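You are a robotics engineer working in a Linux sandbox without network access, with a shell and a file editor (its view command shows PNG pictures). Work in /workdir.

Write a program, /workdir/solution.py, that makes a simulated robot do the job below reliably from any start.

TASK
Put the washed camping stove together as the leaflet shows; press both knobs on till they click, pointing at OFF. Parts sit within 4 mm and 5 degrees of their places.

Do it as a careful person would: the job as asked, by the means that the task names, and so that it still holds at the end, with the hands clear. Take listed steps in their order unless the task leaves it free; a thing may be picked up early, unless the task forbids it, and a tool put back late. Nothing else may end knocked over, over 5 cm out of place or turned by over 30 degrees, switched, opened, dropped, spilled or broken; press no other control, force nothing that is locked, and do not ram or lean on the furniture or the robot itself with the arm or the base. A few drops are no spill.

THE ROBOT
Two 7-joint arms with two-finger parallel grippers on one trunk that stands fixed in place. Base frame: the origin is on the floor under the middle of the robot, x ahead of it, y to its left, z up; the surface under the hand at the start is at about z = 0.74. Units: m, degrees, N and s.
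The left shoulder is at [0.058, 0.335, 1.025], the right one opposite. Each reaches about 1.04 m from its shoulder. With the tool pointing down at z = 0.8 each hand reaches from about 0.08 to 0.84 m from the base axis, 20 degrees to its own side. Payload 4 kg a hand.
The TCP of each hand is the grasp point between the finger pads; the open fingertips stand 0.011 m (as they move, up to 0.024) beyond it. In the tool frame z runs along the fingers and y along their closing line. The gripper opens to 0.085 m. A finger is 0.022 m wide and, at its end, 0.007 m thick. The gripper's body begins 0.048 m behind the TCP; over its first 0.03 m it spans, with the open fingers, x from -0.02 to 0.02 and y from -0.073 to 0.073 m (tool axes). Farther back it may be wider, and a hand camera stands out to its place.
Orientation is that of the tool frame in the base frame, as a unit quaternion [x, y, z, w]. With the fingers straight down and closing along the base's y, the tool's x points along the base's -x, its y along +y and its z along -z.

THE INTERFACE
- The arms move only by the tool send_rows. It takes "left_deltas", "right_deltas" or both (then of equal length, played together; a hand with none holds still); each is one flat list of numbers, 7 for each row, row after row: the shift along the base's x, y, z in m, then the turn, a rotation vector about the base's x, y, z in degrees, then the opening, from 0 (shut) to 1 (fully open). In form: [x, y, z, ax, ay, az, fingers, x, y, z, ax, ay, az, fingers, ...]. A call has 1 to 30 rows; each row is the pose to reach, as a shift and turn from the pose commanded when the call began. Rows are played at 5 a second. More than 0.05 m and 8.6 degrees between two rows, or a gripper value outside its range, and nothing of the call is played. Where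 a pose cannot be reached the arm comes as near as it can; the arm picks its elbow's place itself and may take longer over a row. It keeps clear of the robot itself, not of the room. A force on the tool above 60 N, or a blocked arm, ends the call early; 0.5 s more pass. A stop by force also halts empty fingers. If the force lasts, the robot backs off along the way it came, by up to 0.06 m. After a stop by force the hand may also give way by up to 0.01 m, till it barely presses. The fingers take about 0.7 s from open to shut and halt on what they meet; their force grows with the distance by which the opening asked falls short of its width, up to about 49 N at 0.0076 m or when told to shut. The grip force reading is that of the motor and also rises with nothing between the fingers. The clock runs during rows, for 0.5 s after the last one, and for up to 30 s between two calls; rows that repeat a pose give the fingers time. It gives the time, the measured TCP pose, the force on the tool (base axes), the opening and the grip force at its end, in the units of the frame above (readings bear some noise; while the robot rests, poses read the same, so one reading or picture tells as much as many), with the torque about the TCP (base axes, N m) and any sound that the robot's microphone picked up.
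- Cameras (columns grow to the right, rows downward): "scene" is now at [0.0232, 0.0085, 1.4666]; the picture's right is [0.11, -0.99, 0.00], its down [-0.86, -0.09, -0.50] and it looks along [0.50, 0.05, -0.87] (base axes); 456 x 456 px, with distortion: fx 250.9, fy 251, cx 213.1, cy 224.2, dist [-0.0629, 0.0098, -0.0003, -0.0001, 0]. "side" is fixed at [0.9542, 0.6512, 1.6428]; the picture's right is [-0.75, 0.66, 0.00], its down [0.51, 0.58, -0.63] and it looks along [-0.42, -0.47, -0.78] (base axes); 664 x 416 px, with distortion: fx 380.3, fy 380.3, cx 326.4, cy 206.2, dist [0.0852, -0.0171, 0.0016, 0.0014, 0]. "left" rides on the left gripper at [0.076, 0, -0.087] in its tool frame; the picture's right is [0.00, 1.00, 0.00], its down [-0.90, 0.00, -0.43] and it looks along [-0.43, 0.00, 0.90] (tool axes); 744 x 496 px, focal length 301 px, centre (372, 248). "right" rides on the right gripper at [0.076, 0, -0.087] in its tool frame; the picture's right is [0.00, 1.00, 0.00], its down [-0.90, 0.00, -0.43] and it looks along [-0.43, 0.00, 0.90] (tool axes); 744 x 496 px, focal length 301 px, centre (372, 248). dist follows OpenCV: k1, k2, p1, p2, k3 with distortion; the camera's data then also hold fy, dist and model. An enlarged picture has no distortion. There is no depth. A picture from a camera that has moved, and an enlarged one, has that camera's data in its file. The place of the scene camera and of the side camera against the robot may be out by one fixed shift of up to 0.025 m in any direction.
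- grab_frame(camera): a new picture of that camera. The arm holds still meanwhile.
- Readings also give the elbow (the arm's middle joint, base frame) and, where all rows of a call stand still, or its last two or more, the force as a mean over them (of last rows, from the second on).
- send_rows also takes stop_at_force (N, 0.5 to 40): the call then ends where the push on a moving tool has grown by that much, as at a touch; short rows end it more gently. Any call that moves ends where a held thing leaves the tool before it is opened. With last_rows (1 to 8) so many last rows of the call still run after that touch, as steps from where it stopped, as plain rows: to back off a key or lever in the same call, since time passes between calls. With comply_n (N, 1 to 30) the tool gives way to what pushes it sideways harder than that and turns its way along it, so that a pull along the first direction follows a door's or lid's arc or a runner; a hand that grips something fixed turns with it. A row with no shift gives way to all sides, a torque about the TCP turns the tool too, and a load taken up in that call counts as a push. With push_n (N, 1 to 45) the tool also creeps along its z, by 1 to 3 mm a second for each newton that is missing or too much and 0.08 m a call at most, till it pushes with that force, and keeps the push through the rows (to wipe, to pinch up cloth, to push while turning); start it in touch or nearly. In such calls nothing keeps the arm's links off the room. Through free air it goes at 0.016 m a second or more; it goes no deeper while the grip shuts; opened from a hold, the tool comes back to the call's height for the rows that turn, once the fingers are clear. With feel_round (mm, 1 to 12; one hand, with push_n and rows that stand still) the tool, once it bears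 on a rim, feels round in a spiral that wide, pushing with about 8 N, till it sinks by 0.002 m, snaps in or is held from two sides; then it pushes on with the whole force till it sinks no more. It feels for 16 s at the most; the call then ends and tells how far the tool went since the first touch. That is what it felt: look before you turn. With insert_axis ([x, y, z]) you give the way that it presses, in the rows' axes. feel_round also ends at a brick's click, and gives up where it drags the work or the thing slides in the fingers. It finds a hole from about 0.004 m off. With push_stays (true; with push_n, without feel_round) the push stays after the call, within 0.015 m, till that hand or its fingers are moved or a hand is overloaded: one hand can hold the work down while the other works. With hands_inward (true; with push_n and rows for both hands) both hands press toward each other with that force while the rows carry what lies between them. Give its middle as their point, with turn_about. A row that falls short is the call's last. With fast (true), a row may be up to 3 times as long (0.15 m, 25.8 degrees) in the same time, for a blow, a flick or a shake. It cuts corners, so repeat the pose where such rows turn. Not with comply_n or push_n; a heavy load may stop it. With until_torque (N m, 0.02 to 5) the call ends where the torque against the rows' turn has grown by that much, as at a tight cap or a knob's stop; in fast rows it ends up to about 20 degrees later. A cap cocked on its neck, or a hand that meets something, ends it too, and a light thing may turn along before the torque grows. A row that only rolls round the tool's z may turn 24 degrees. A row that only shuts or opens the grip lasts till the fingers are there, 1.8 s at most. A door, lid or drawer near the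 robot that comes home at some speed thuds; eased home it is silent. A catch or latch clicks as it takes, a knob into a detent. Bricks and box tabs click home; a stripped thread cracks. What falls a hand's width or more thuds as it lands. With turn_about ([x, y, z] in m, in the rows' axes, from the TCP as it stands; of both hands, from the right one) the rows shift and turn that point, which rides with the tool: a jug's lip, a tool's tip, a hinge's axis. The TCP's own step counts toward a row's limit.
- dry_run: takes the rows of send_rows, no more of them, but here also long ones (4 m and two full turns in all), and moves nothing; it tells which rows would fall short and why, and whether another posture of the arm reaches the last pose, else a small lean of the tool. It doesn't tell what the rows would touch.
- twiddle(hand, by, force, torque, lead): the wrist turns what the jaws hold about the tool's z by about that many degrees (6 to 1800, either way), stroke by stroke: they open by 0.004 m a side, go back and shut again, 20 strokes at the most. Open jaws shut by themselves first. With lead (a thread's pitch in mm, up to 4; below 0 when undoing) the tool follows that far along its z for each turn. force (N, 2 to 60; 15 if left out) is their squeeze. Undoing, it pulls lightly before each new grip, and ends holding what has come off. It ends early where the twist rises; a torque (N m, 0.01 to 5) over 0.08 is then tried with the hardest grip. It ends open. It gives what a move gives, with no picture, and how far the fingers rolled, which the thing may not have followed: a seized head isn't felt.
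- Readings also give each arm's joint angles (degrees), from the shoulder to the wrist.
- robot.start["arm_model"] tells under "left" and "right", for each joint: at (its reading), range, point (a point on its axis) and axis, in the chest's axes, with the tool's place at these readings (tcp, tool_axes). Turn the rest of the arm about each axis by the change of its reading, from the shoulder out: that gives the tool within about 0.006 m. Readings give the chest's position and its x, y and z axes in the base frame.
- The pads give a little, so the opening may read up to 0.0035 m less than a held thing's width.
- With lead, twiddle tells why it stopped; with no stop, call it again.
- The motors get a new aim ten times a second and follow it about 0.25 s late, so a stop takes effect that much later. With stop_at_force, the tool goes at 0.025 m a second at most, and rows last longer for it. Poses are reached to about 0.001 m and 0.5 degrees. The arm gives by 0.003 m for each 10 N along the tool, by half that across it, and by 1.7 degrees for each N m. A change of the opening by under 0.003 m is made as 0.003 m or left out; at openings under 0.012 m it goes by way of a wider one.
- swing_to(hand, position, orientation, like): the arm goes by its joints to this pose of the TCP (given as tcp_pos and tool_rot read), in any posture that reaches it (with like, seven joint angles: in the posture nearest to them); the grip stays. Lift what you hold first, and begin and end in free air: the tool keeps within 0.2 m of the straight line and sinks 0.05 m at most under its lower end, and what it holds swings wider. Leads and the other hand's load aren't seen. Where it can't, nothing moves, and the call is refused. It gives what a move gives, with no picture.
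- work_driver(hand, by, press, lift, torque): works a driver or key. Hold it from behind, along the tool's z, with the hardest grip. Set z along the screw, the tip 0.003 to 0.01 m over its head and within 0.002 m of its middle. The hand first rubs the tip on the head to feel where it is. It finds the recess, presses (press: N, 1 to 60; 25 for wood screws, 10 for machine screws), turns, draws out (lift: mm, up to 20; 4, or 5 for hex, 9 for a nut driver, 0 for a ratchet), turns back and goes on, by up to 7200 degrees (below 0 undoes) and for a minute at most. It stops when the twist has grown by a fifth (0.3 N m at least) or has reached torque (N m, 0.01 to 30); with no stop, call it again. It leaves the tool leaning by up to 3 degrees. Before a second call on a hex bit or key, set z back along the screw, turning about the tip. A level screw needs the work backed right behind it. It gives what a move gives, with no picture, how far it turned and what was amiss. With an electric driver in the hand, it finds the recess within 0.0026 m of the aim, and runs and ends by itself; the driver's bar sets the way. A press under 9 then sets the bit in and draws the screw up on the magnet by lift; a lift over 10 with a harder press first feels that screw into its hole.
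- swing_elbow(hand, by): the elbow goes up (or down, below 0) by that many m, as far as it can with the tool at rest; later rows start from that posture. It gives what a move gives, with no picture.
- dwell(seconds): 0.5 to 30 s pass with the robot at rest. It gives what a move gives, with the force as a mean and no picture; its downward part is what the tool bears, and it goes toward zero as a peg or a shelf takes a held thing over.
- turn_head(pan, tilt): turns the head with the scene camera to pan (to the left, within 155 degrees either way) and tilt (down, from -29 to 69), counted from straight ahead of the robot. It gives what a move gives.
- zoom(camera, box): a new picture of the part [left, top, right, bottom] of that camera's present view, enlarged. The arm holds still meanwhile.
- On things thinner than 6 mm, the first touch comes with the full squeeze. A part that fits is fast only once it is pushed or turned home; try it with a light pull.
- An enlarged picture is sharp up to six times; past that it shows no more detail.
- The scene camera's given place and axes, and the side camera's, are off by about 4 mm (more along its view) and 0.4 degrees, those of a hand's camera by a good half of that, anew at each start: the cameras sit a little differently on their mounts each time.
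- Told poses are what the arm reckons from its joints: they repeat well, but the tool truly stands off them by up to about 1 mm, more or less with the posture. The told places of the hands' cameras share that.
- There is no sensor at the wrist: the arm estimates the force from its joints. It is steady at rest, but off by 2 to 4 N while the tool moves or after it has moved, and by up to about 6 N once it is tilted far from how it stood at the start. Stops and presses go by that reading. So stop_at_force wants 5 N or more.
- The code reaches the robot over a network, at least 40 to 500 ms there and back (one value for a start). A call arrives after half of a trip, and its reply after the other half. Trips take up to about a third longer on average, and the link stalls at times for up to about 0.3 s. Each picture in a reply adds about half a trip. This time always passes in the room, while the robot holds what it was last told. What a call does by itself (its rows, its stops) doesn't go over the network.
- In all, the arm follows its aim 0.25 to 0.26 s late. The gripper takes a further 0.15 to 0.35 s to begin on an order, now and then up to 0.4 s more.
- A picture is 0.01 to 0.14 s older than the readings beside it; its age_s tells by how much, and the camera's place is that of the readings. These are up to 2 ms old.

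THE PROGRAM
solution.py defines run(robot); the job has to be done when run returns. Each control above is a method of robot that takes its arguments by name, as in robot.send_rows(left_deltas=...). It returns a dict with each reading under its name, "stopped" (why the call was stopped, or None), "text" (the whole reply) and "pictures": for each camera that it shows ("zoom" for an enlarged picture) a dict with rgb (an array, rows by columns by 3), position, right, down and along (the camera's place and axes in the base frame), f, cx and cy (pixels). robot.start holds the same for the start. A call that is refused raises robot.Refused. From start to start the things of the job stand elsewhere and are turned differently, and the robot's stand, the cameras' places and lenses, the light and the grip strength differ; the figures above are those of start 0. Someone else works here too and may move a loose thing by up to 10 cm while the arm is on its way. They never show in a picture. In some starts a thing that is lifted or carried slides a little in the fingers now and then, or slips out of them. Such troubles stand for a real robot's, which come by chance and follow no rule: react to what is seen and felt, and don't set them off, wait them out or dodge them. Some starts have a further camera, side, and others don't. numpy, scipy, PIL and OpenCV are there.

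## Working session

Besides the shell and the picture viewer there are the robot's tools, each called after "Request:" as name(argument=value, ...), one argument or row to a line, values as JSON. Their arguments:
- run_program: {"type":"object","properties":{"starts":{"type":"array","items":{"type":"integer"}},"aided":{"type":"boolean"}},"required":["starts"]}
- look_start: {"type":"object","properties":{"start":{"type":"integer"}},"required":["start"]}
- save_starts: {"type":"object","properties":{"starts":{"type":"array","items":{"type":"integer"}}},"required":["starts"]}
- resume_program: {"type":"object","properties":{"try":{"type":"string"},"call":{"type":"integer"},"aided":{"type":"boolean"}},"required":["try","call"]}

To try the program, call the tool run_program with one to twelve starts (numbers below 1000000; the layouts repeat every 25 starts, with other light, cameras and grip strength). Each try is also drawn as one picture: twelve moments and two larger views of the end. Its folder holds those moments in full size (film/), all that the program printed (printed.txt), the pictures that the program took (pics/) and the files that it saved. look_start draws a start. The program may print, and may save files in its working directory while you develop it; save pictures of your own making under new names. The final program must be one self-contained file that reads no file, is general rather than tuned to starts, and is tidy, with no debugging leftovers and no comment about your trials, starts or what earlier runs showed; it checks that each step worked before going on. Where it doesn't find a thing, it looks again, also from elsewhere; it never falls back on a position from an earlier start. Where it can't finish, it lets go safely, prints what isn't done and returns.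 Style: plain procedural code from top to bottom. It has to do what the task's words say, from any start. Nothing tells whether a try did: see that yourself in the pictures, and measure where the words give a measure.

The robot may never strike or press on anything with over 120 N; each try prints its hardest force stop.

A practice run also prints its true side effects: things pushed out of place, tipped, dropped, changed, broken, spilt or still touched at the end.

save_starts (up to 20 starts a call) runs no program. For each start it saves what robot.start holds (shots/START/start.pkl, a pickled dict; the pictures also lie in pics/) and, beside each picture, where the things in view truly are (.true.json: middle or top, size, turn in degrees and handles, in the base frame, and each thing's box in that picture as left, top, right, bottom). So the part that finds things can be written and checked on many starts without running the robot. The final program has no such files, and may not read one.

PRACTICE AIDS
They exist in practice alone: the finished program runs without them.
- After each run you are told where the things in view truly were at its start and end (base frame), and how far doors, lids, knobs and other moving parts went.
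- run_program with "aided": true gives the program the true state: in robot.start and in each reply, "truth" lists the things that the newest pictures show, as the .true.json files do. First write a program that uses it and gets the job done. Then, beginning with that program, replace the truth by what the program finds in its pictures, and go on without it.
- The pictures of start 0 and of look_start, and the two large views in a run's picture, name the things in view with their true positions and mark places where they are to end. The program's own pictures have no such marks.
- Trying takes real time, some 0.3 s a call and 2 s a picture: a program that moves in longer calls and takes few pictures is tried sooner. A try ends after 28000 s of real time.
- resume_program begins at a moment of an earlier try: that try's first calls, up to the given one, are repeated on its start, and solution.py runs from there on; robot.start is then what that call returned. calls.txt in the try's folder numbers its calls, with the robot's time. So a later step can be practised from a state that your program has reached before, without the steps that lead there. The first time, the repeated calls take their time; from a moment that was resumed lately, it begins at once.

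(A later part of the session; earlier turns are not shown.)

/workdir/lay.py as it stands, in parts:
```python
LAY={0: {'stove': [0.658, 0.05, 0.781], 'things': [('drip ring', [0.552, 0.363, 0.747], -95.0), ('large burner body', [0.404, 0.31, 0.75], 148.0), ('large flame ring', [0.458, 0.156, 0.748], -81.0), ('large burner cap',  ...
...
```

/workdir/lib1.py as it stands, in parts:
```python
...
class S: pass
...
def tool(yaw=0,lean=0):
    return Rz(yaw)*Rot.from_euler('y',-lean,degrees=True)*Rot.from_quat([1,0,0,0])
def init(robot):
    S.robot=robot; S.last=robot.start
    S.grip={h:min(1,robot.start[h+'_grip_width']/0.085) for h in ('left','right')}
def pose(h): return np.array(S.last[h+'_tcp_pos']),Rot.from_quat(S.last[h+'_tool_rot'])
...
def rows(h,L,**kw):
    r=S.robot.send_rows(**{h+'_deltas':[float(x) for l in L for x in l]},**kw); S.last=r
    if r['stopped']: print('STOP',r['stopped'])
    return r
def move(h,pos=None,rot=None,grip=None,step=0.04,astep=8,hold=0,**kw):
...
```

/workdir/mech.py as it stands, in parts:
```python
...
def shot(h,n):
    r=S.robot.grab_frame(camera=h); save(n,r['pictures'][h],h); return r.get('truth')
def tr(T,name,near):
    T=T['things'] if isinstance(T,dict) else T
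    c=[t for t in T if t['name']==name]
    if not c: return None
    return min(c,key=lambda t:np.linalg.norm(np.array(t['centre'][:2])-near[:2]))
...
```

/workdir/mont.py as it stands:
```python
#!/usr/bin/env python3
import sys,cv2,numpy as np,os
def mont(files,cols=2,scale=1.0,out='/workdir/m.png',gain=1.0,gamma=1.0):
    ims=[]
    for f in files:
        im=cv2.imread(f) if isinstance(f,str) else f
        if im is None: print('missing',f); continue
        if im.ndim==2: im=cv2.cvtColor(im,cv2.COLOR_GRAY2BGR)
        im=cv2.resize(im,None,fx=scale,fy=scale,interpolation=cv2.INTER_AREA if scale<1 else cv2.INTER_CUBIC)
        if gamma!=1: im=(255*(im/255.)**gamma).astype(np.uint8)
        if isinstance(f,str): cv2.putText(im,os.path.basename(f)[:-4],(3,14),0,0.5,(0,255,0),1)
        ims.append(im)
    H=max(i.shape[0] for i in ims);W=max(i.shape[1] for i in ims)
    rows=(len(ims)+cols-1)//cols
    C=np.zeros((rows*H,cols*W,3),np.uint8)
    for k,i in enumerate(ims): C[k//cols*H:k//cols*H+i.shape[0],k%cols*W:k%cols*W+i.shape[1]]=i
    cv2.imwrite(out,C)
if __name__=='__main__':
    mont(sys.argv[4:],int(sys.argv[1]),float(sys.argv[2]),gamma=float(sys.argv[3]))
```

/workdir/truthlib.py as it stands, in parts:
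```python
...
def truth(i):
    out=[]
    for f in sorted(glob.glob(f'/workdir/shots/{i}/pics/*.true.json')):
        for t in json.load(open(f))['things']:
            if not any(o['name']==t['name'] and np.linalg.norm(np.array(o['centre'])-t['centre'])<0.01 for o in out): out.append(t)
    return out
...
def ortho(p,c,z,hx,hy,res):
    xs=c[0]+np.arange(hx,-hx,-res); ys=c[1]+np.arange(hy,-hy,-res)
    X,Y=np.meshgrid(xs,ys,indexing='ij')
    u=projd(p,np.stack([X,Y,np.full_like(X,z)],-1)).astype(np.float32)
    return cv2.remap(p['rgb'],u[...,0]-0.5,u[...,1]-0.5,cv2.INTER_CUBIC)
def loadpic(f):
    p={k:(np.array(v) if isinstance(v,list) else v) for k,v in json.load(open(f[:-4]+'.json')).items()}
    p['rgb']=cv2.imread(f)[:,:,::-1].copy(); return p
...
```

View /workdir/m.png

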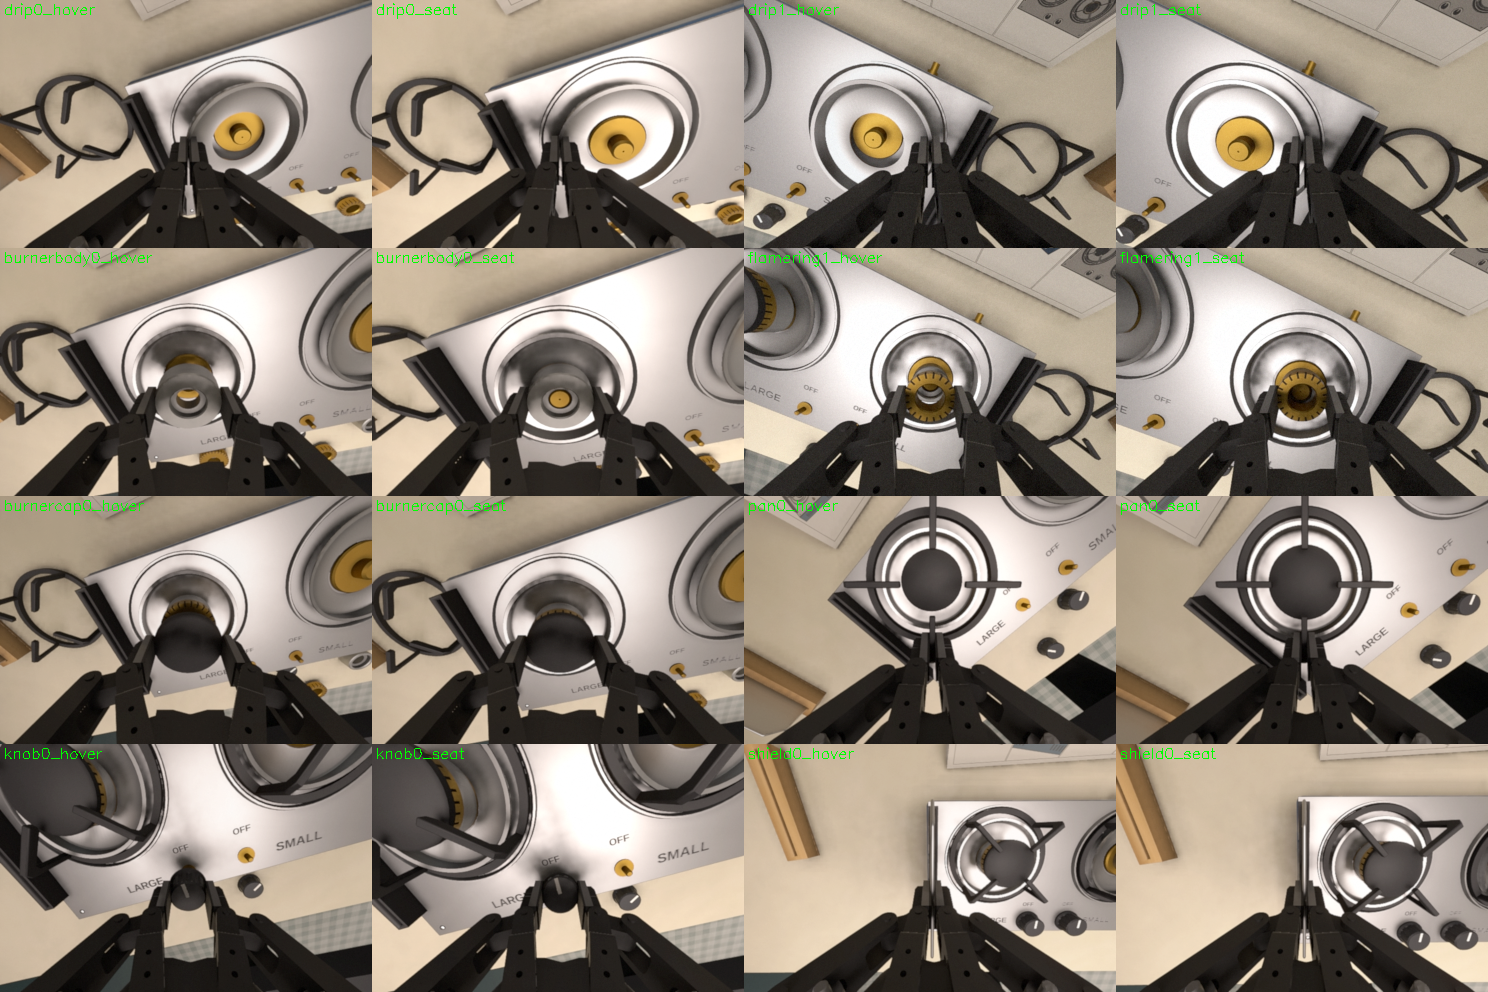

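```bash
cd /workdir && cat > t1.py <<'EOF'
def brief(r):
    print('  |',' | '.join(l for l in r['text'].split('\n') if not l.startswith(('right_','chest','head','left_elbow','left_joint','left joints','left_tool_rot'))))
def run(robot):
    init(robot); h='left'; S.grip[h]=0
    print(sorted(robot.start.keys()))
    for n in (20,35,45):
        r=rows(h,[[0,0,0,0,0,0,0]]*10,push_n=n); brief(r)
        r=rows(h,[[0,0,0,0,0,0,0]]*3); brief(r)
    print(tr(shot(h,'a'),'stove knob',pose(h)[0]))
    for k in range(4):
        r=rows(h,[[0,0,.002,0,0,0,0]]*3); brief(r)
        print(tr(shot(h,'a'),'stove knob',pose(h)[0]))
EOF
sed '/^def run/,$d' mech.py > mech0.py; cat lib1.py mech0.py t1.py > solution.py
```

```text
(no output)
```

Request:
resume_program(
  try="009_start0",
  call=205,
  aided=true,
)

```text
start 0: the program ran to its end; ended at 352 s after 15 calls; force stops 0; side effects: stv body is still touched; stv knob2 is still touched; picture: runs/010_start0/film.png
truly, at the start (base frame, m): drip ring middle [0.552, 0.363, 0.747], turned -95.0 degrees; large burner body middle [0.404, 0.31, 0.75], turned 148.0 degrees; large flame ring middle [0.458, 0.156, 0.748], turned -81.0 degrees; large burner cap middle [0.461, 0.53, 0.747], turned -128.0 degrees; pan support middle [0.717, 0.344, 0.768], turned -176.0 degrees; wind shield middle [0.75, 0.474, 0.786], turned -82.0 degrees; drip ring middle [0.498, -0.318, 0.747], turned -3.0 degrees; small burner body middle [0.479, -0.119, 0.75], turned -24.0 degrees; small flame ring middle [0.412, -0.05, 0.748], turned -4.0 degrees; small burner cap middle [0.539, -0.437, 0.747], turned 28.0 degrees; pan support middle [0.695, -0.25, 0.768], turned -70.0 degrees; wind shield middle [0.792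, -0.402, 0.786], turned -112.0 degrees; stove knob middle [0.444, 0.078, 0.75], turned -54.0 degrees; stove knob middle [0.492, 0.005, 0.75], turned -142.0 degrees; camping stove middle [0.658, 0.05, 0.781], turned -90.0 degrees; shield stand middle [0.75, 0.474, 0.755], turned -82.0 degrees
truly, at the end (base frame, m): drip ring middle [0.673, 0.145, 0.805], turned -117.0 degrees; large burner body middle [0.674, 0.144, 0.813], turned 134.0 degrees; large flame ring middle [0.675, 0.144, 0.825], turned -74.0 degrees; large burner cap middle [0.675, 0.144, 0.834], turned -171.0 degrees; pan support middle [0.676, 0.144, 0.826], turned 180.0 degrees; wind shield middle [0.75, 0.474, 0.786], turned -82.0 degrees; drip ring middle [0.674, -0.044, 0.805], turned 20.0 degrees; small burner body middle [0.674, -0.045, 0.813], turned -19.0 degrees; small flame ring middle [0.675, -0.044, 0.825], turned -19.0 degrees; small burner cap middle [0.674, -0.044, 0.834], turned 66.0 degrees; pan support middle [0.674, -0.045, 0.826], turned 0.0 degrees; wind shield middle [0.792, -0.402, 0.786], turned -112.0 degrees; stove knob middle [0.57, 0.082, 0.812], turned -91.0 degrees; stove knob middle [0.57, 0.018, 0.811], turned -80.0 degrees; camping stove middle [0.658, 0.05, 0.781], turned -90.0 degrees; stove leaflet middle [0.916, 0.008, 0.873], turned -87.0 degrees
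, 0.07] | left_grip_width: 0.032 | left_finger_force: 49.2
  | clock: 338.8 | left_tcp_pos: [0.5721, 0.0181, 0.822] | left_force: [-10.3, 7.5, 29.4] | left_mean force: [-10.12, 7.12, 30.02] | left_torque: [0.32, -0.28, -0.1] | left_grip_width: 0.0309 | left_finger_force: 48.5
  | clock: 340.1 | left_tcp_pos: [0.5721, 0.0181, 0.822] | left_force: [-10.0, 7.4, 29.3] | left_mean force: [-10.11, 7.43, 29.2] | left_torque: [0.34, -0.23, -0.1] | left_grip_width: 0.0309 | left_finger_force: 48.8
  | clock: 342.9 | left_tcp_pos: [0.5721, 0.018, 0.8211] | left_force: [-14.9, 11.1, 44.5] | left_mean force: [-14.56, 10.76, 42.92] | left_torque: [0.48, 0.17, -0.18] | left_grip_width: 0.0309 | left_finger_force: 48.9
  | clock: 344.2 | left_tcp_pos: [0.5721, 0.018, 0.8211] | left_force: [-14.8, 11.2, 44.3] | left_mean force: [-14.73, 11.11, 44.42] | left_torque: [0.48, 0.18, -0.2] | left_grip_width: 0.0309 | left_finger_force: 49.1
{'name': 'stove knob', 'centre': [0.57, 0.018, 0.811], 'size': [0.032, 0.032, 0.021], 'yaw': -80.0, 'tilt': 0, 'foot_top_z': [0.8, 0.821]}
  | clock: 345.9 | left_tcp_pos: [0.5721, 0.018, 0.8211] | left_force: [-13.6, 10.3, 41.4] | left_mean force: [-13.66, 10.38, 41.44] | left_torque: [0.47, 0.18, -0.2] | left_grip_width: 0.0309 | left_finger_force: 49.3
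{'name': 'stove knob', 'centre': [0.57, 0.018, 0.811], 'size': [0.032, 0.032, 0.021], 'yaw': -80.0, 'tilt': 0, 'foot_top_z': [0.8, 0.821]}
  | clock: 347.7 | left_tcp_pos: [0.5721, 0.018, 0.8211] | left_force: [-12.5, 9.7, 38.3] | left_mean force: [-12.65, 9.73, 38.45] | left_torque: [0.43, 0.12, -0.2] | left_grip_width: 0.0309 | left_finger_force: 48.6
{'name': 'stove knob', 'centre': [0.57, 0.018, 0.811], 'size': [0.032, 0.032, 0.021], 'yaw': -80.0, 'tilt': 0, 'foot_top_z': [0.8, 0.821]}
  | clock: 349.4 | left_tcp_pos: [0.5721, 0.018, 0.8211] | left_force: [-11.7, 9.0, 35.3] | left_mean force: [-11.63, 9.01, 35.32] | left_torque: [0.44, 0.07, -0.19] | left_grip_width: 0.0309 | left_finger_force: 48.5
{'name': 'stove knob', 'centre': [0.57, 0.018, 0.811], 'size': [0.032, 0.032, 0.021], 'yaw': -80.0, 'tilt': 0, 'foot_top_z': [0.8, 0.821]}
  | clock: 351.1 | left_tcp_pos: [0.5722, 0.0179, 0.8211] | left_force: [-10.7, 8.4, 32.3] | left_mean force: [-10.6, 8.32, 32.26] | left_torque: [0.39, 0.04, -0.19] | left_grip_width: 0.0309 | left_finger_force: 48.6
{'name': 'stove knob', 'centre': [0.57, 0.018, 0.811], 'size': [0.032, 0.032, 0.021], 'yaw': -80.0, 'tilt': 0, 'foot_top_z': [0.8, 0.821]}
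```

```bash
cd /workdir && head -5 runs/010_start0/printed.txt | cut -c1-600; ./mont.py 2 1 0.7 runs/010_start0/a.png runs/009_start0/knob1_seat.png
```

```text
['arm_model', 'chest axes', 'chest position', 'clock', 'head pan, tilt', "left joints allow a turn about the tool's z of", 'left_elbow', 'left_finger_force', 'left_force', 'left_grip_width', 'left_joint angles', 'left_tcp_pos', 'left_tool_rot', 'left_torque', 'pictures', 'right_elbow', 'right_finger_force', 'right_force', 'right_grip_width', 'right_joint angles', 'right_tcp_pos', 'right_tool_rot', 'right_torque', 'stopped', 'stopped in row 10 (left hand)', 'text', 'truth']
  | clock: 334.7 | left_tcp_pos: [0.5708, 0.0173, 0.8323] | left_force: [-7.0, 4.8, 20.0] | left_mean force: [-6.56, 4.51, 18.13] | left_torque: [0.06, 0.07, 0.08] | left_grip_width: 0.032 | left_finger_force: 49.1
  | clock: 336.0 | left_tcp_pos: [0.5708, 0.0173, 0.8323] | left_force: [-7.2, 4.9, 19.9] | left_mean force: [-7.07, 4.85, 19.94] | left_torque: [0.05, 0.04, 0.07] | left_grip_width: 0.032 | left_finger_force: 49.2
  | clock: 338.8 | left_tcp_pos: [0.5721, 0.0181, 0.822] | left_force: [-10.3, 7.5, 29.4] | left_mean force: [-10.12, 7.12, 30.02] | left_torque: [0.32, -0.28, -0.1] | left_grip_width: 0.0309 | left_finger_force: 48.5
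  | clock: 340.1 | left_tcp_pos: [0.5721, 0.0181, 0.822] | left_force: [-10.0, 7.4, 29.3] | left_mean force: [-10.11, 7.43, 29.2] | left_torque: [0.34, -0.23, -0.1] | left_grip_width: 0.0309 | left_finger_force: 48.8
```

View /workdir/m.png

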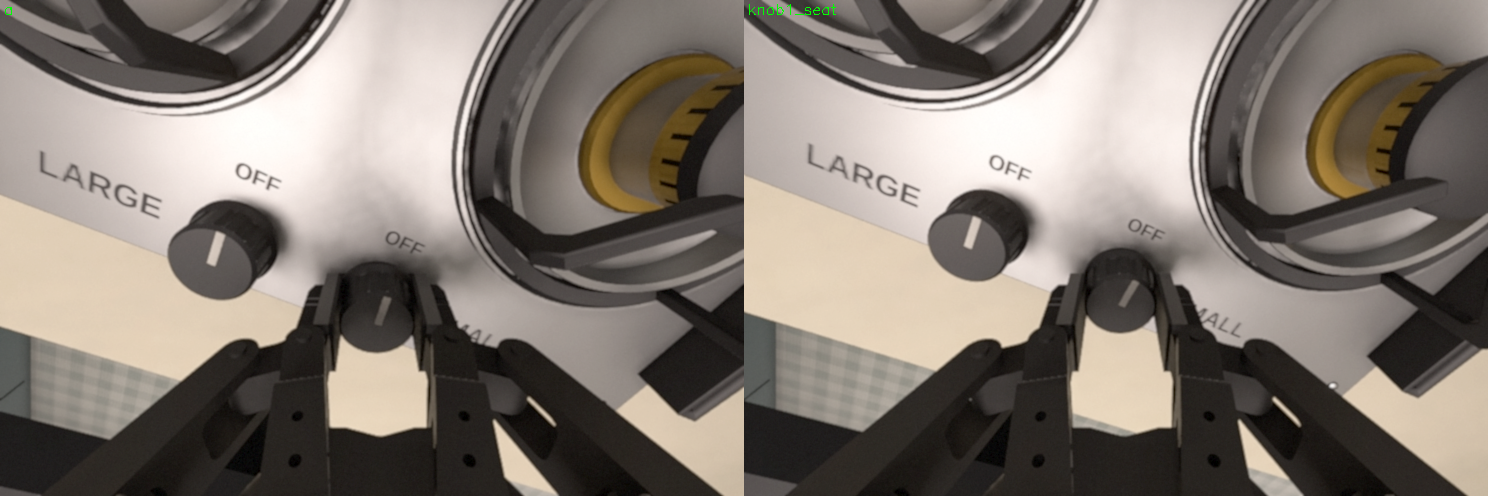

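```bash
cd /workdir && cat > t1.py <<'EOF'
def brief(r):
    print('  |',' | '.join(l for l in r['text'].split('\n') if not l.startswith(('right_','chest','head','left_elbow','left_joint','left joints','left_tool_rot','left_torque','left_finger'))))
def run(robot):
    init(robot); h='left'; S.grip[h]=0
    for y in (0.018,0.082):
        move(h,[0.570,y,0.87],tool(0,0),grip=0,hold=3)
        move(h,[0.570,y,0.855],tool(0,0),grip=0,hold=3)
        brief(move(h,[0.570,y,0.84],tool(0,0),step=.002,stop_at_force=6))
        for n in (10,20,30,40,45):
            r=rows(h,[[0,0,0,0,0,0,0]]*10,push_n=n); brief(r)
        print(tr(shot(h,'a'),'stove knob',pose(h)[0]))
        brief(rows(h,[[0,0,.04,0,0,0,0]]*3))
        print(tr(shot(h,'b'),'stove knob',pose(h)[0]))
EOF
cat lib1.py mech0.py t1.py > solution.py
```

```text
(no output)
```

Request:
resume_program(
  try="009_start0",
  call=209,
  aided=true,
)

```text
start 0: the program ran to its end; ended at 383 s after 22 calls; force stops 0; side effects: none; picture: runs/011_start0/film.png
truly, at the start (base frame, m): drip ring middle [0.552, 0.363, 0.747], turned -95.0 degrees; large burner body middle [0.404, 0.31, 0.75], turned 148.0 degrees; large flame ring middle [0.458, 0.156, 0.748], turned -81.0 degrees; large burner cap middle [0.461, 0.53, 0.747], turned -128.0 degrees; pan support middle [0.717, 0.344, 0.768], turned -176.0 degrees; wind shield middle [0.75, 0.474, 0.786], turned -82.0 degrees; drip ring middle [0.498, -0.318, 0.747], turned -3.0 degrees; small burner body middle [0.479, -0.119, 0.75], turned -24.0 degrees; small flame ring middle [0.412, -0.05, 0.748], turned -4.0 degrees; small burner cap middle [0.539, -0.437, 0.747], turned 28.0 degrees; pan support middle [0.695, -0.25, 0.768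], turned -70.0 degrees; wind shield middle [0.792, -0.402, 0.786], turned -112.0 degrees; stove knob middle [0.444, 0.078, 0.75], turned -54.0 degrees; stove knob middle [0.492, 0.005, 0.75], turned -142.0 degrees; camping stove middle [0.658, 0.05, 0.781], turned -90.0 degrees; shield stand middle [0.75, 0.474, 0.755], turned -82.0 degrees
truly, at the end (base frame, m): drip ring middle [0.674, 0.145, 0.805], turned -117.0 degrees; large burner body middle [0.674, 0.144, 0.813], turned 134.0 degrees; large flame ring middle [0.675, 0.144, 0.825], turned -74.0 degrees; large burner cap middle [0.675, 0.144, 0.835], turned -171.0 degrees; pan support middle [0.676, 0.144, 0.826], turned 180.0 degrees; wind shield middle [0.75, 0.474, 0.786], turned -82.0 degrees; drip ring middle [0.674, -0.044, 0.805], turned 20.0 degrees; small burner body middle [0.674, -0.045, 0.813], turned -19.0 degrees; small flame ring middle [0.675, -0.044, 0.825], turned -19.0 degrees; small burner cap middle [0.674, -0.044, 0.835], turned 66.0 degrees; pan support middle [0.674, -0.045, 0.826], turned 0.0 degrees; wind shield middle [0.792, -0.402, 0.786], turned -112.0 degrees; stove knob middle [0.57, 0.082, 0.811], turned -91.0 degrees; stove knob middle [0.57, 0.018, 0.811], turned -90.0 degrees; camping stove middle [0.658, 0.05, 0.781], turned -90.0 degrees; stove leaflet middle [0.916, 0.008, 0.873], turned -87.0 degrees
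4] | left_force: [-10.0, 6.7, 30.0] | left_mean force: [-9.85, 6.32, 28.86] | left_grip_width: 0.0
  | clock: 356.6 | left_tcp_pos: [0.5703, 0.0177, 0.8446] | left_force: [-13.3, 8.6, 40.0] | left_mean force: [-13.05, 8.33, 38.72] | left_grip_width: 0.0 | heard: snap
  | clock: 359.4 | left_tcp_pos: [0.5703, 0.0176, 0.8446] | left_force: [-15.2, 9.9, 46.2] | left_mean force: [-14.79, 9.5, 44.44] | left_grip_width: 0.0
{'name': 'stove knob', 'centre': [0.57, 0.018, 0.811], 'size': [0.032, 0.032, 0.021], 'yaw': -90.0, 'tilt': 1, 'foot_top_z': [0.8, 0.821]}
  | clock: 361.1 | left_tcp_pos: [0.57, 0.0179, 0.8547] | left_force: [-1.3, -0.5, 0.2] | left_mean force: [-1.38, -0.43, 0.07] | left_grip_width: 0.0
{'name': 'stove knob', 'centre': [0.57, 0.018, 0.811], 'size': [0.032, 0.032, 0.021], 'yaw': -90.0, 'tilt': 0, 'foot_top_z': [0.8, 0.821]}
STOP stopped in row 8 (left hand): the force on the tool changed by as much as was asked; the commanded pose now lies on the row's line, as far along as the tool got
  | clock: 367.2 | left_tcp_pos: [0.5704, 0.0817, 0.8457] | left_force: [-1.7, 0.6, 1.1] | left_grip_width: 0.0 | stopped in row 8 (left hand): the force on the tool changed by as much as was asked; the commanded pose now lies on the row's line, as far along as the tool got
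  | clock: 369.9 | left_tcp_pos: [0.5705, 0.0816, 0.8456] | left_force: [-4.1, 1.1, 9.9] | left_mean force: [-3.77, 0.94, 9.0] | left_grip_width: 0.0
  | clock: 372.7 | left_tcp_pos: [0.5705, 0.0816, 0.8454] | left_force: [-7.6, 3.0, 21.0] | left_mean force: [-7.05, 2.71, 19.18] | left_grip_width: 0.0
  | clock: 375.4 | left_tcp_pos: [0.5705, 0.0815, 0.8452] | left_force: [-10.5, 4.7, 30.7] | left_mean force: [-10.17, 4.45, 29.02] | left_grip_width: 0.0
  | clock: 378.2 | left_tcp_pos: [0.5701, 0.0815, 0.8444] | left_force: [-13.6, 7.6, 40.7] | left_mean force: [-13.08, 7.12, 39.06] | left_grip_width: 0.0 | heard: snap
  | clock: 380.9 | left_tcp_pos: [0.5701, 0.0815, 0.8444] | left_force: [-14.5, 8.1, 44.0] | left_mean force: [-14.71, 8.22, 44.43] | left_grip_width: 0.0
{'name': 'stove knob', 'centre': [0.57, 0.082, 0.811], 'size': [0.032, 0.032, 0.021], 'yaw': -90.0, 'tilt': 0, 'foot_top_z': [0.8, 0.821]}
  | clock: 382.7 | left_tcp_pos: [0.5697, 0.0816, 0.8572] | left_force: [0.7, 0.8, 0.2] | left_mean force: [0.22, 0.5, 0.19] | left_grip_width: 0.0
{'name': 'stove knob', 'centre': [0.57, 0.082, 0.811], 'size': [0.032, 0.032, 0.021], 'yaw': -91.0, 'tilt': 0, 'foot_top_z': [0.8, 0.821]}
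```

```bash
cd /workdir && cat runs/011_start0/printed.txt | cut -c1-400
```

```text
STOP stopped in row 8 (left hand): the force on the tool changed by as much as was asked; the commanded pose now lies on the row's line, as far along as the tool got
  | clock: 345.6 | left_tcp_pos: [0.5701, 0.018, 0.8458] | left_force: [-1.5, 0.1, 2.1] | left_grip_width: 0.0 | stopped in row 8 (left hand): the force on the tool changed by as much as was asked; the commanded pose now lies on the row's line, as far along as the tool got
  | clock: 348.4 | left_tcp_pos: [0.5704, 0.0177, 0.8457] | left_force: [-3.4, 2.0, 9.1] | left_mean force: [-3.27, 1.82, 9.05] | left_grip_width: 0.0
  | clock: 351.1 | left_tcp_pos: [0.5704, 0.0176, 0.8455] | left_force: [-7.5, 4.5, 21.0] | left_mean force: [-6.73, 4.09, 19.01] | left_grip_width: 0.0
  | clock: 353.9 | left_tcp_pos: [0.5704, 0.0176, 0.8454] | left_force: [-10.0, 6.7, 30.0] | left_mean force: [-9.85, 6.32, 28.86] | left_grip_width: 0.0
  | clock: 356.6 | left_tcp_pos: [0.5703, 0.0177, 0.8446] | left_force: [-13.3, 8.6, 40.0] | left_mean force: [-13.05, 8.33, 38.72] | left_grip_width: 0.0 | heard: snap
  | clock: 359.4 | left_tcp_pos: [0.5703, 0.0176, 0.8446] | left_force: [-15.2, 9.9, 46.2] | left_mean force: [-14.79, 9.5, 44.44] | left_grip_width: 0.0
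{'name': 'stove knob', 'centre': [0.57, 0.018, 0.811], 'size': [0.032, 0.032, 0.021], 'yaw': -90.0, 'tilt': 1, 'foot_top_z': [0.8, 0.821]}
  | clock: 361.1 | left_tcp_pos: [0.57, 0.0179, 0.8547] | left_force: [-1.3, -0.5, 0.2] | left_mean force: [-1.38, -0.43, 0.07] | left_grip_width: 0.0
{'name': 'stove knob', 'centre': [0.57, 0.018, 0.811], 'size': [0.032, 0.032, 0.021], 'yaw': -90.0, 'tilt': 0, 'foot_top_z': [0.8, 0.821]}
STOP stopped in row 8 (left hand): the force on the tool changed by as much as was asked; the commanded pose now lies on the row's line, as far along as the tool got
  | clock: 367.2 | left_tcp_pos: [0.5704, 0.0817, 0.8457] | left_force: [-1.7, 0.6, 1.1] | left_grip_width: 0.0 | stopped in row 8 (left hand): the force on the tool changed by as much as was asked; the commanded pose now lies on the row's line, as far along as the tool got
  | clock: 369.9 | left_tcp_pos: [0.5705, 0.0816, 0.8456] | left_force: [-4.1, 1.1, 9.9] | left_mean force: [-3.77, 0.94, 9.0] | left_grip_width: 0.0
  | clock: 372.7 | left_tcp_pos: [0.5705, 0.0816, 0.8454] | left_force: [-7.6, 3.0, 21.0] | left_mean force: [-7.05, 2.71, 19.18] | left_grip_width: 0.0
  | clock: 375.4 | left_tcp_pos: [0.5705, 0.0815, 0.8452] | left_force: [-10.5, 4.7, 30.7] | left_mean force: [-10.17, 4.45, 29.02] | left_grip_width: 0.0
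  | clock: 378.2 | left_tcp_pos: [0.5701, 0.0815, 0.8444] | left_force: [-13.6, 7.6, 40.7] | left_mean force: [-13.08, 7.12, 39.06] | left_grip_width: 0.0 | heard: snap
  | clock: 380.9 | left_tcp_pos: [0.5701, 0.0815, 0.8444] | left_force: [-14.5, 8.1, 44.0] | left_mean force: [-14.71, 8.22, 44.43] | left_grip_width: 0.0
{'name': 'stove knob', 'centre': [0.57, 0.082, 0.811], 'size': [0.032, 0.032, 0.021], 'yaw': -90.0, 'tilt': 0, 'foot_top_z': [0.8, 0.821]}
  | clock: 382.7 | left_tcp_pos: [0.5697, 0.0816, 0.8572] | left_force: [0.7, 0.8, 0.2] | left_mean force: [0.22, 0.5, 0.19] | left_grip_width: 0.0
{'name': 'stove knob', 'centre': [0.57, 0.082, 0.811], 'size': [0.032, 0.032, 0.021], 'yaw': -91.0, 'tilt': 0, 'foot_top_z': [0.8, 0.821]}
```

```bash
cd /workdir && ls shots/3/pics; ./mont.py 5 0.4 1.0 $(for i in $(seq 0 29); do ls shots/$i/pics/*left.png; done)
```

```text
000_left.json
000_left.png
000_left.true.json
000_right.json
000_right.png
000_right.true.json
000_scene.json
000_scene.png
000_scene.true.json
000_side.json
000_side.png
000_side.true.json
```

View /workdir/m.png

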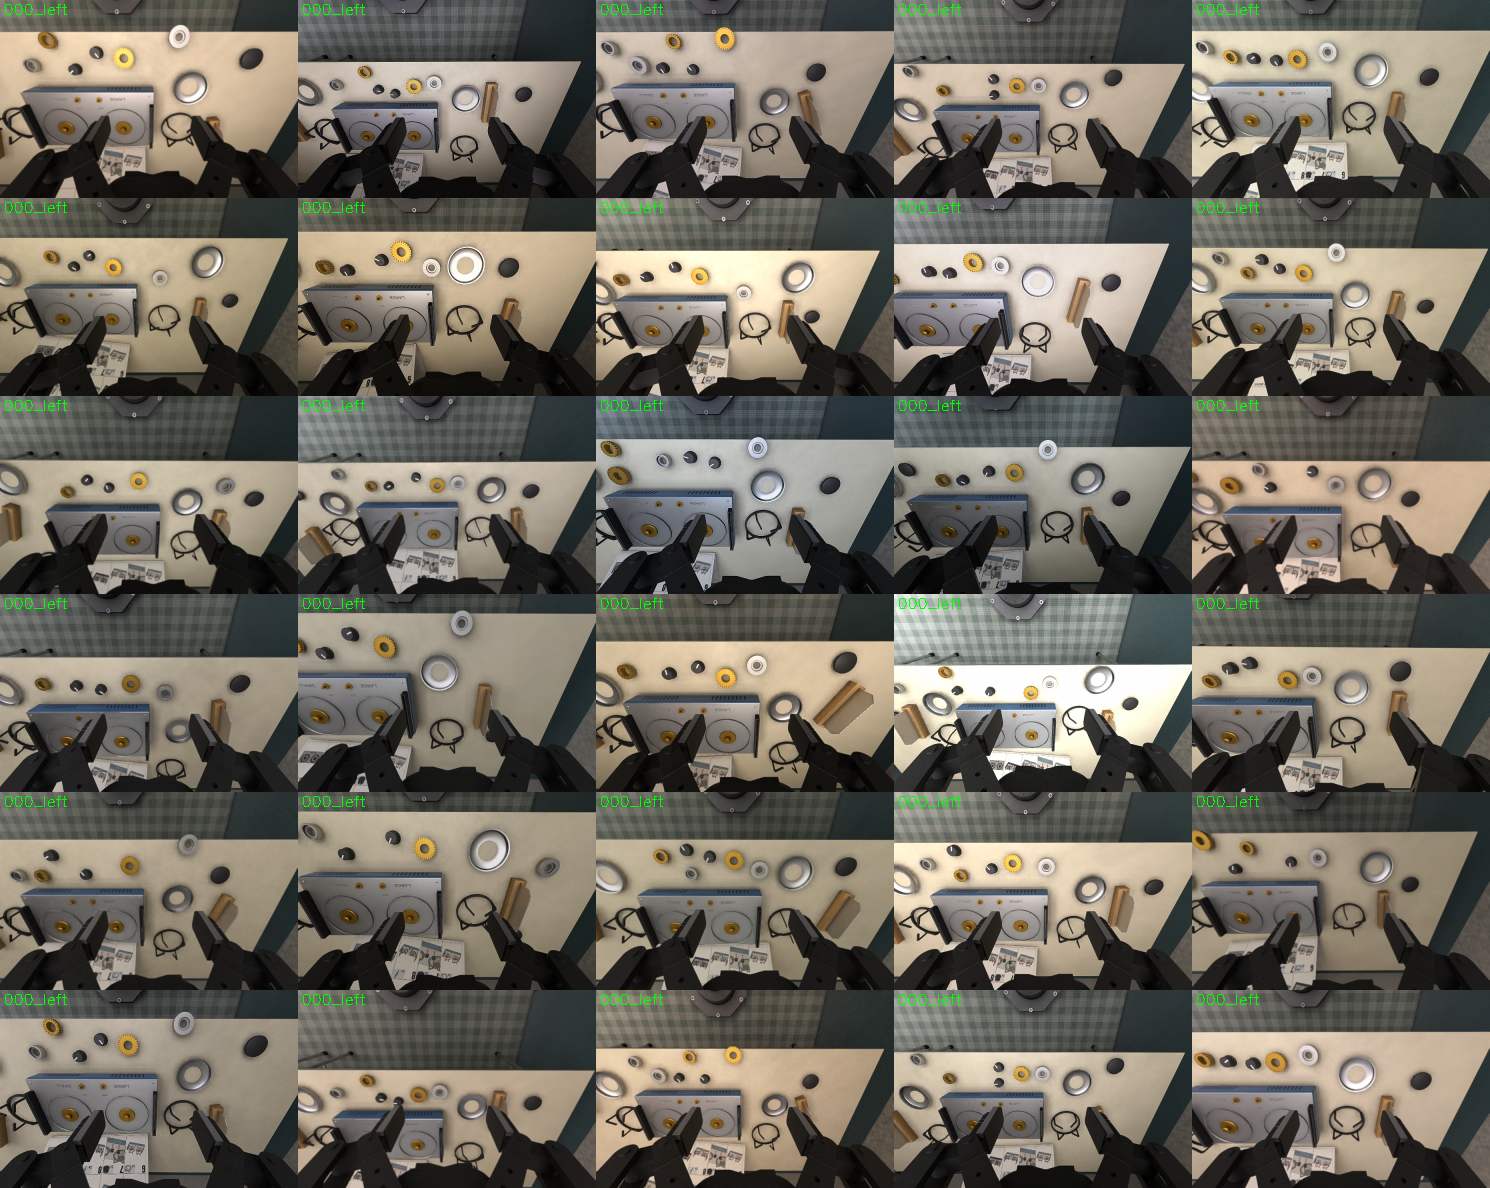

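```bash
cd /workdir && python3 -c "
from truthlib import *
from lay import LAY
for i in range(25):
    T=[t for j in (i,i+25) if j<40 for t in truth(j) if 'leaflet' in t['name']]
    s=np.array(LAY[i]['stove'])
    if T: t=T[0]; print(i,np.round(np.array(t['centre'])-s*[1,1,0],3),t['size'],t['yaw'],t.get('tilt'),t.get('foot_top_z'))
    else: print(i,None)
print(set(t['name'] for j in range(40) for t in truth(j)))
"; cat shots/0/pics/000_scene.true.json | head -c 1200;  ./mont.py 4 0.56 1.0 $(for i in 0 1 2 3 4 5 6 7 8 9 10 11 12 13 14 15 16 17 18 19 20 21 22 23 24; do ls shots/$i/pics/*side.png 2>/dev/null; done | head -16)
```

```text
0 None
1 None
2 None
3 None
4 None
5 None
6 None
7 None
8 None
9 None
10 None
11 None
12 None
13 None
14 None
15 None
16 None
17 None
18 None
19 None
20 None
21 None
22 None
23 None
24 None
{'small burner body', 'large burner cap', 'shield stand', 'drip ring', 'camping stove', 'large flame ring', 'small burner cap', 'stove knob', 'pan support', 'large burner body', 'wind shield', 'small flame ring'}
{"time_s": 0.0, "things": [{"name": "drip ring", "centre": [0.552, 0.363, 0.747], "size": [0.112, 0.112, 0.014], "yaw": -95.0, "tilt": 0, "foot_top_z": [0.74, 0.754], "box": [114, 176, 146, 202]}, {"name": "large burner body", "centre": [0.404, 0.31, 0.75], "size": [0.056, 0.056, 0.02], "yaw": 148.0, "tilt": 0, "foot_top_z": [0.74, 0.76], "box": [124, 218, 143, 235]}, {"name": "large flame ring", "centre": [0.458, 0.156, 0.748], "size": [0.058, 0.058, 0.016], "yaw": -81.0, "tilt": 0, "foot_top_z": [0.74, 0.756], "box": [174, 208, 191, 224]}, {"name": "large burner cap", "centre": [0.461, 0.53, 0.747], "size": [0.06, 0.06, 0.015], "yaw": -128.0, "tilt": 0, "foot_top_z": [0.74, 0.755], "box": [68, 198, 86, 214]}, {"name": "pan support", "centre":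 [0.717, 0.344, 0.768], "size": [0.136, 0.136, 0.056], "yaw": -176.0, "tilt": 0, "foot_top_z": [0.74, 0.796], "box": [128, 138, 164, 170]}, {"name": "wind shield", "centre": [0.75, 0.474, 0.786], "size": [0.003, 0.15, 0.085], "yaw": -82.0, "tilt": 0, "foot_top_z": [0.744, 0.829], "box": [107, 132, 118, 159]}, {"name": "drip ring", "centre": [0.498, -0.318, 0.747], "size": [0.112, 0.112, 0.014], "yaw": -3.0, "tilt": 0, "foot_top_z": [0.74, 0.7
```

View /workdir/m.png

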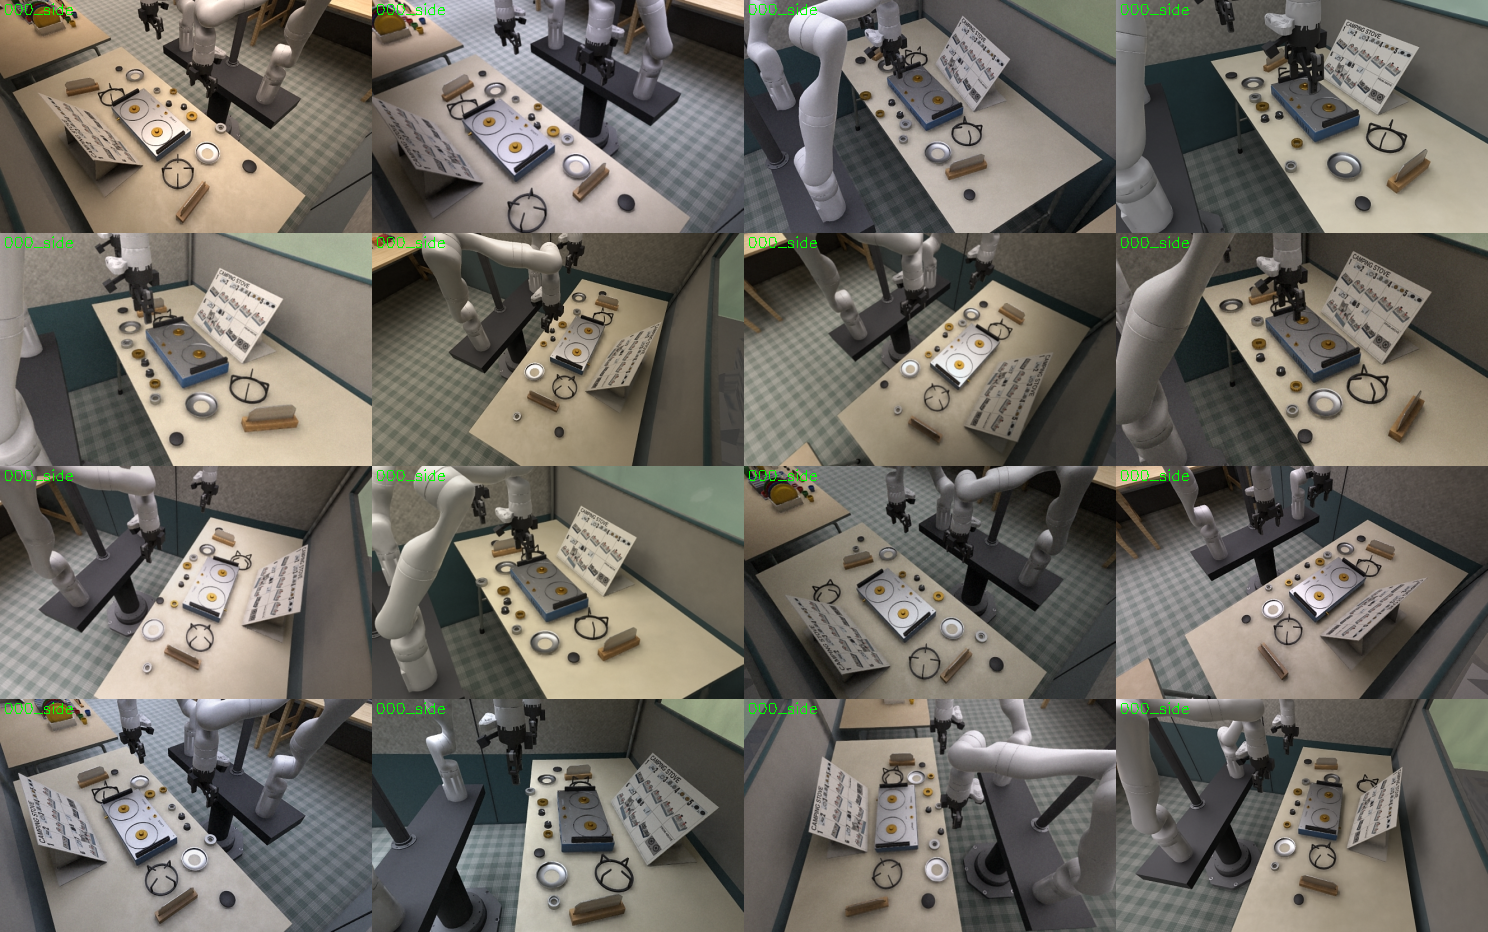

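```bash
cd /workdir && cat > q.py <<'EOF'
from truthlib import *
from lay import LAY
from mont import mont
ims=[]
for i in range(25):
    p=loadpic(f'shots/{i}/pics/000_scene.png'); s=LAY[i]['stove']
    im=ortho(p,(s[0]+.016+.15,s[1]),.745,.2,.42,.00225)[:,:,::-1].copy()
    for y in (-.3,-.2,0,.2,.3):
        c=int((.42-y)/.00225); cv2.line(im,(c,0),(c,200),(0,255,0),1)
    for x in (.1,.2):
        r=int((.35-x)/.00225); cv2.line(im,(0,r),(400,r),(0,0,255),1)
    cv2.putText(im,str(i),(3,15),0,.5,(255,0,0)); ims.append(im)
mont(ims,4,1,'/workdir/m.png')
EOF
python3 q.py
```

```text
(no output)
```

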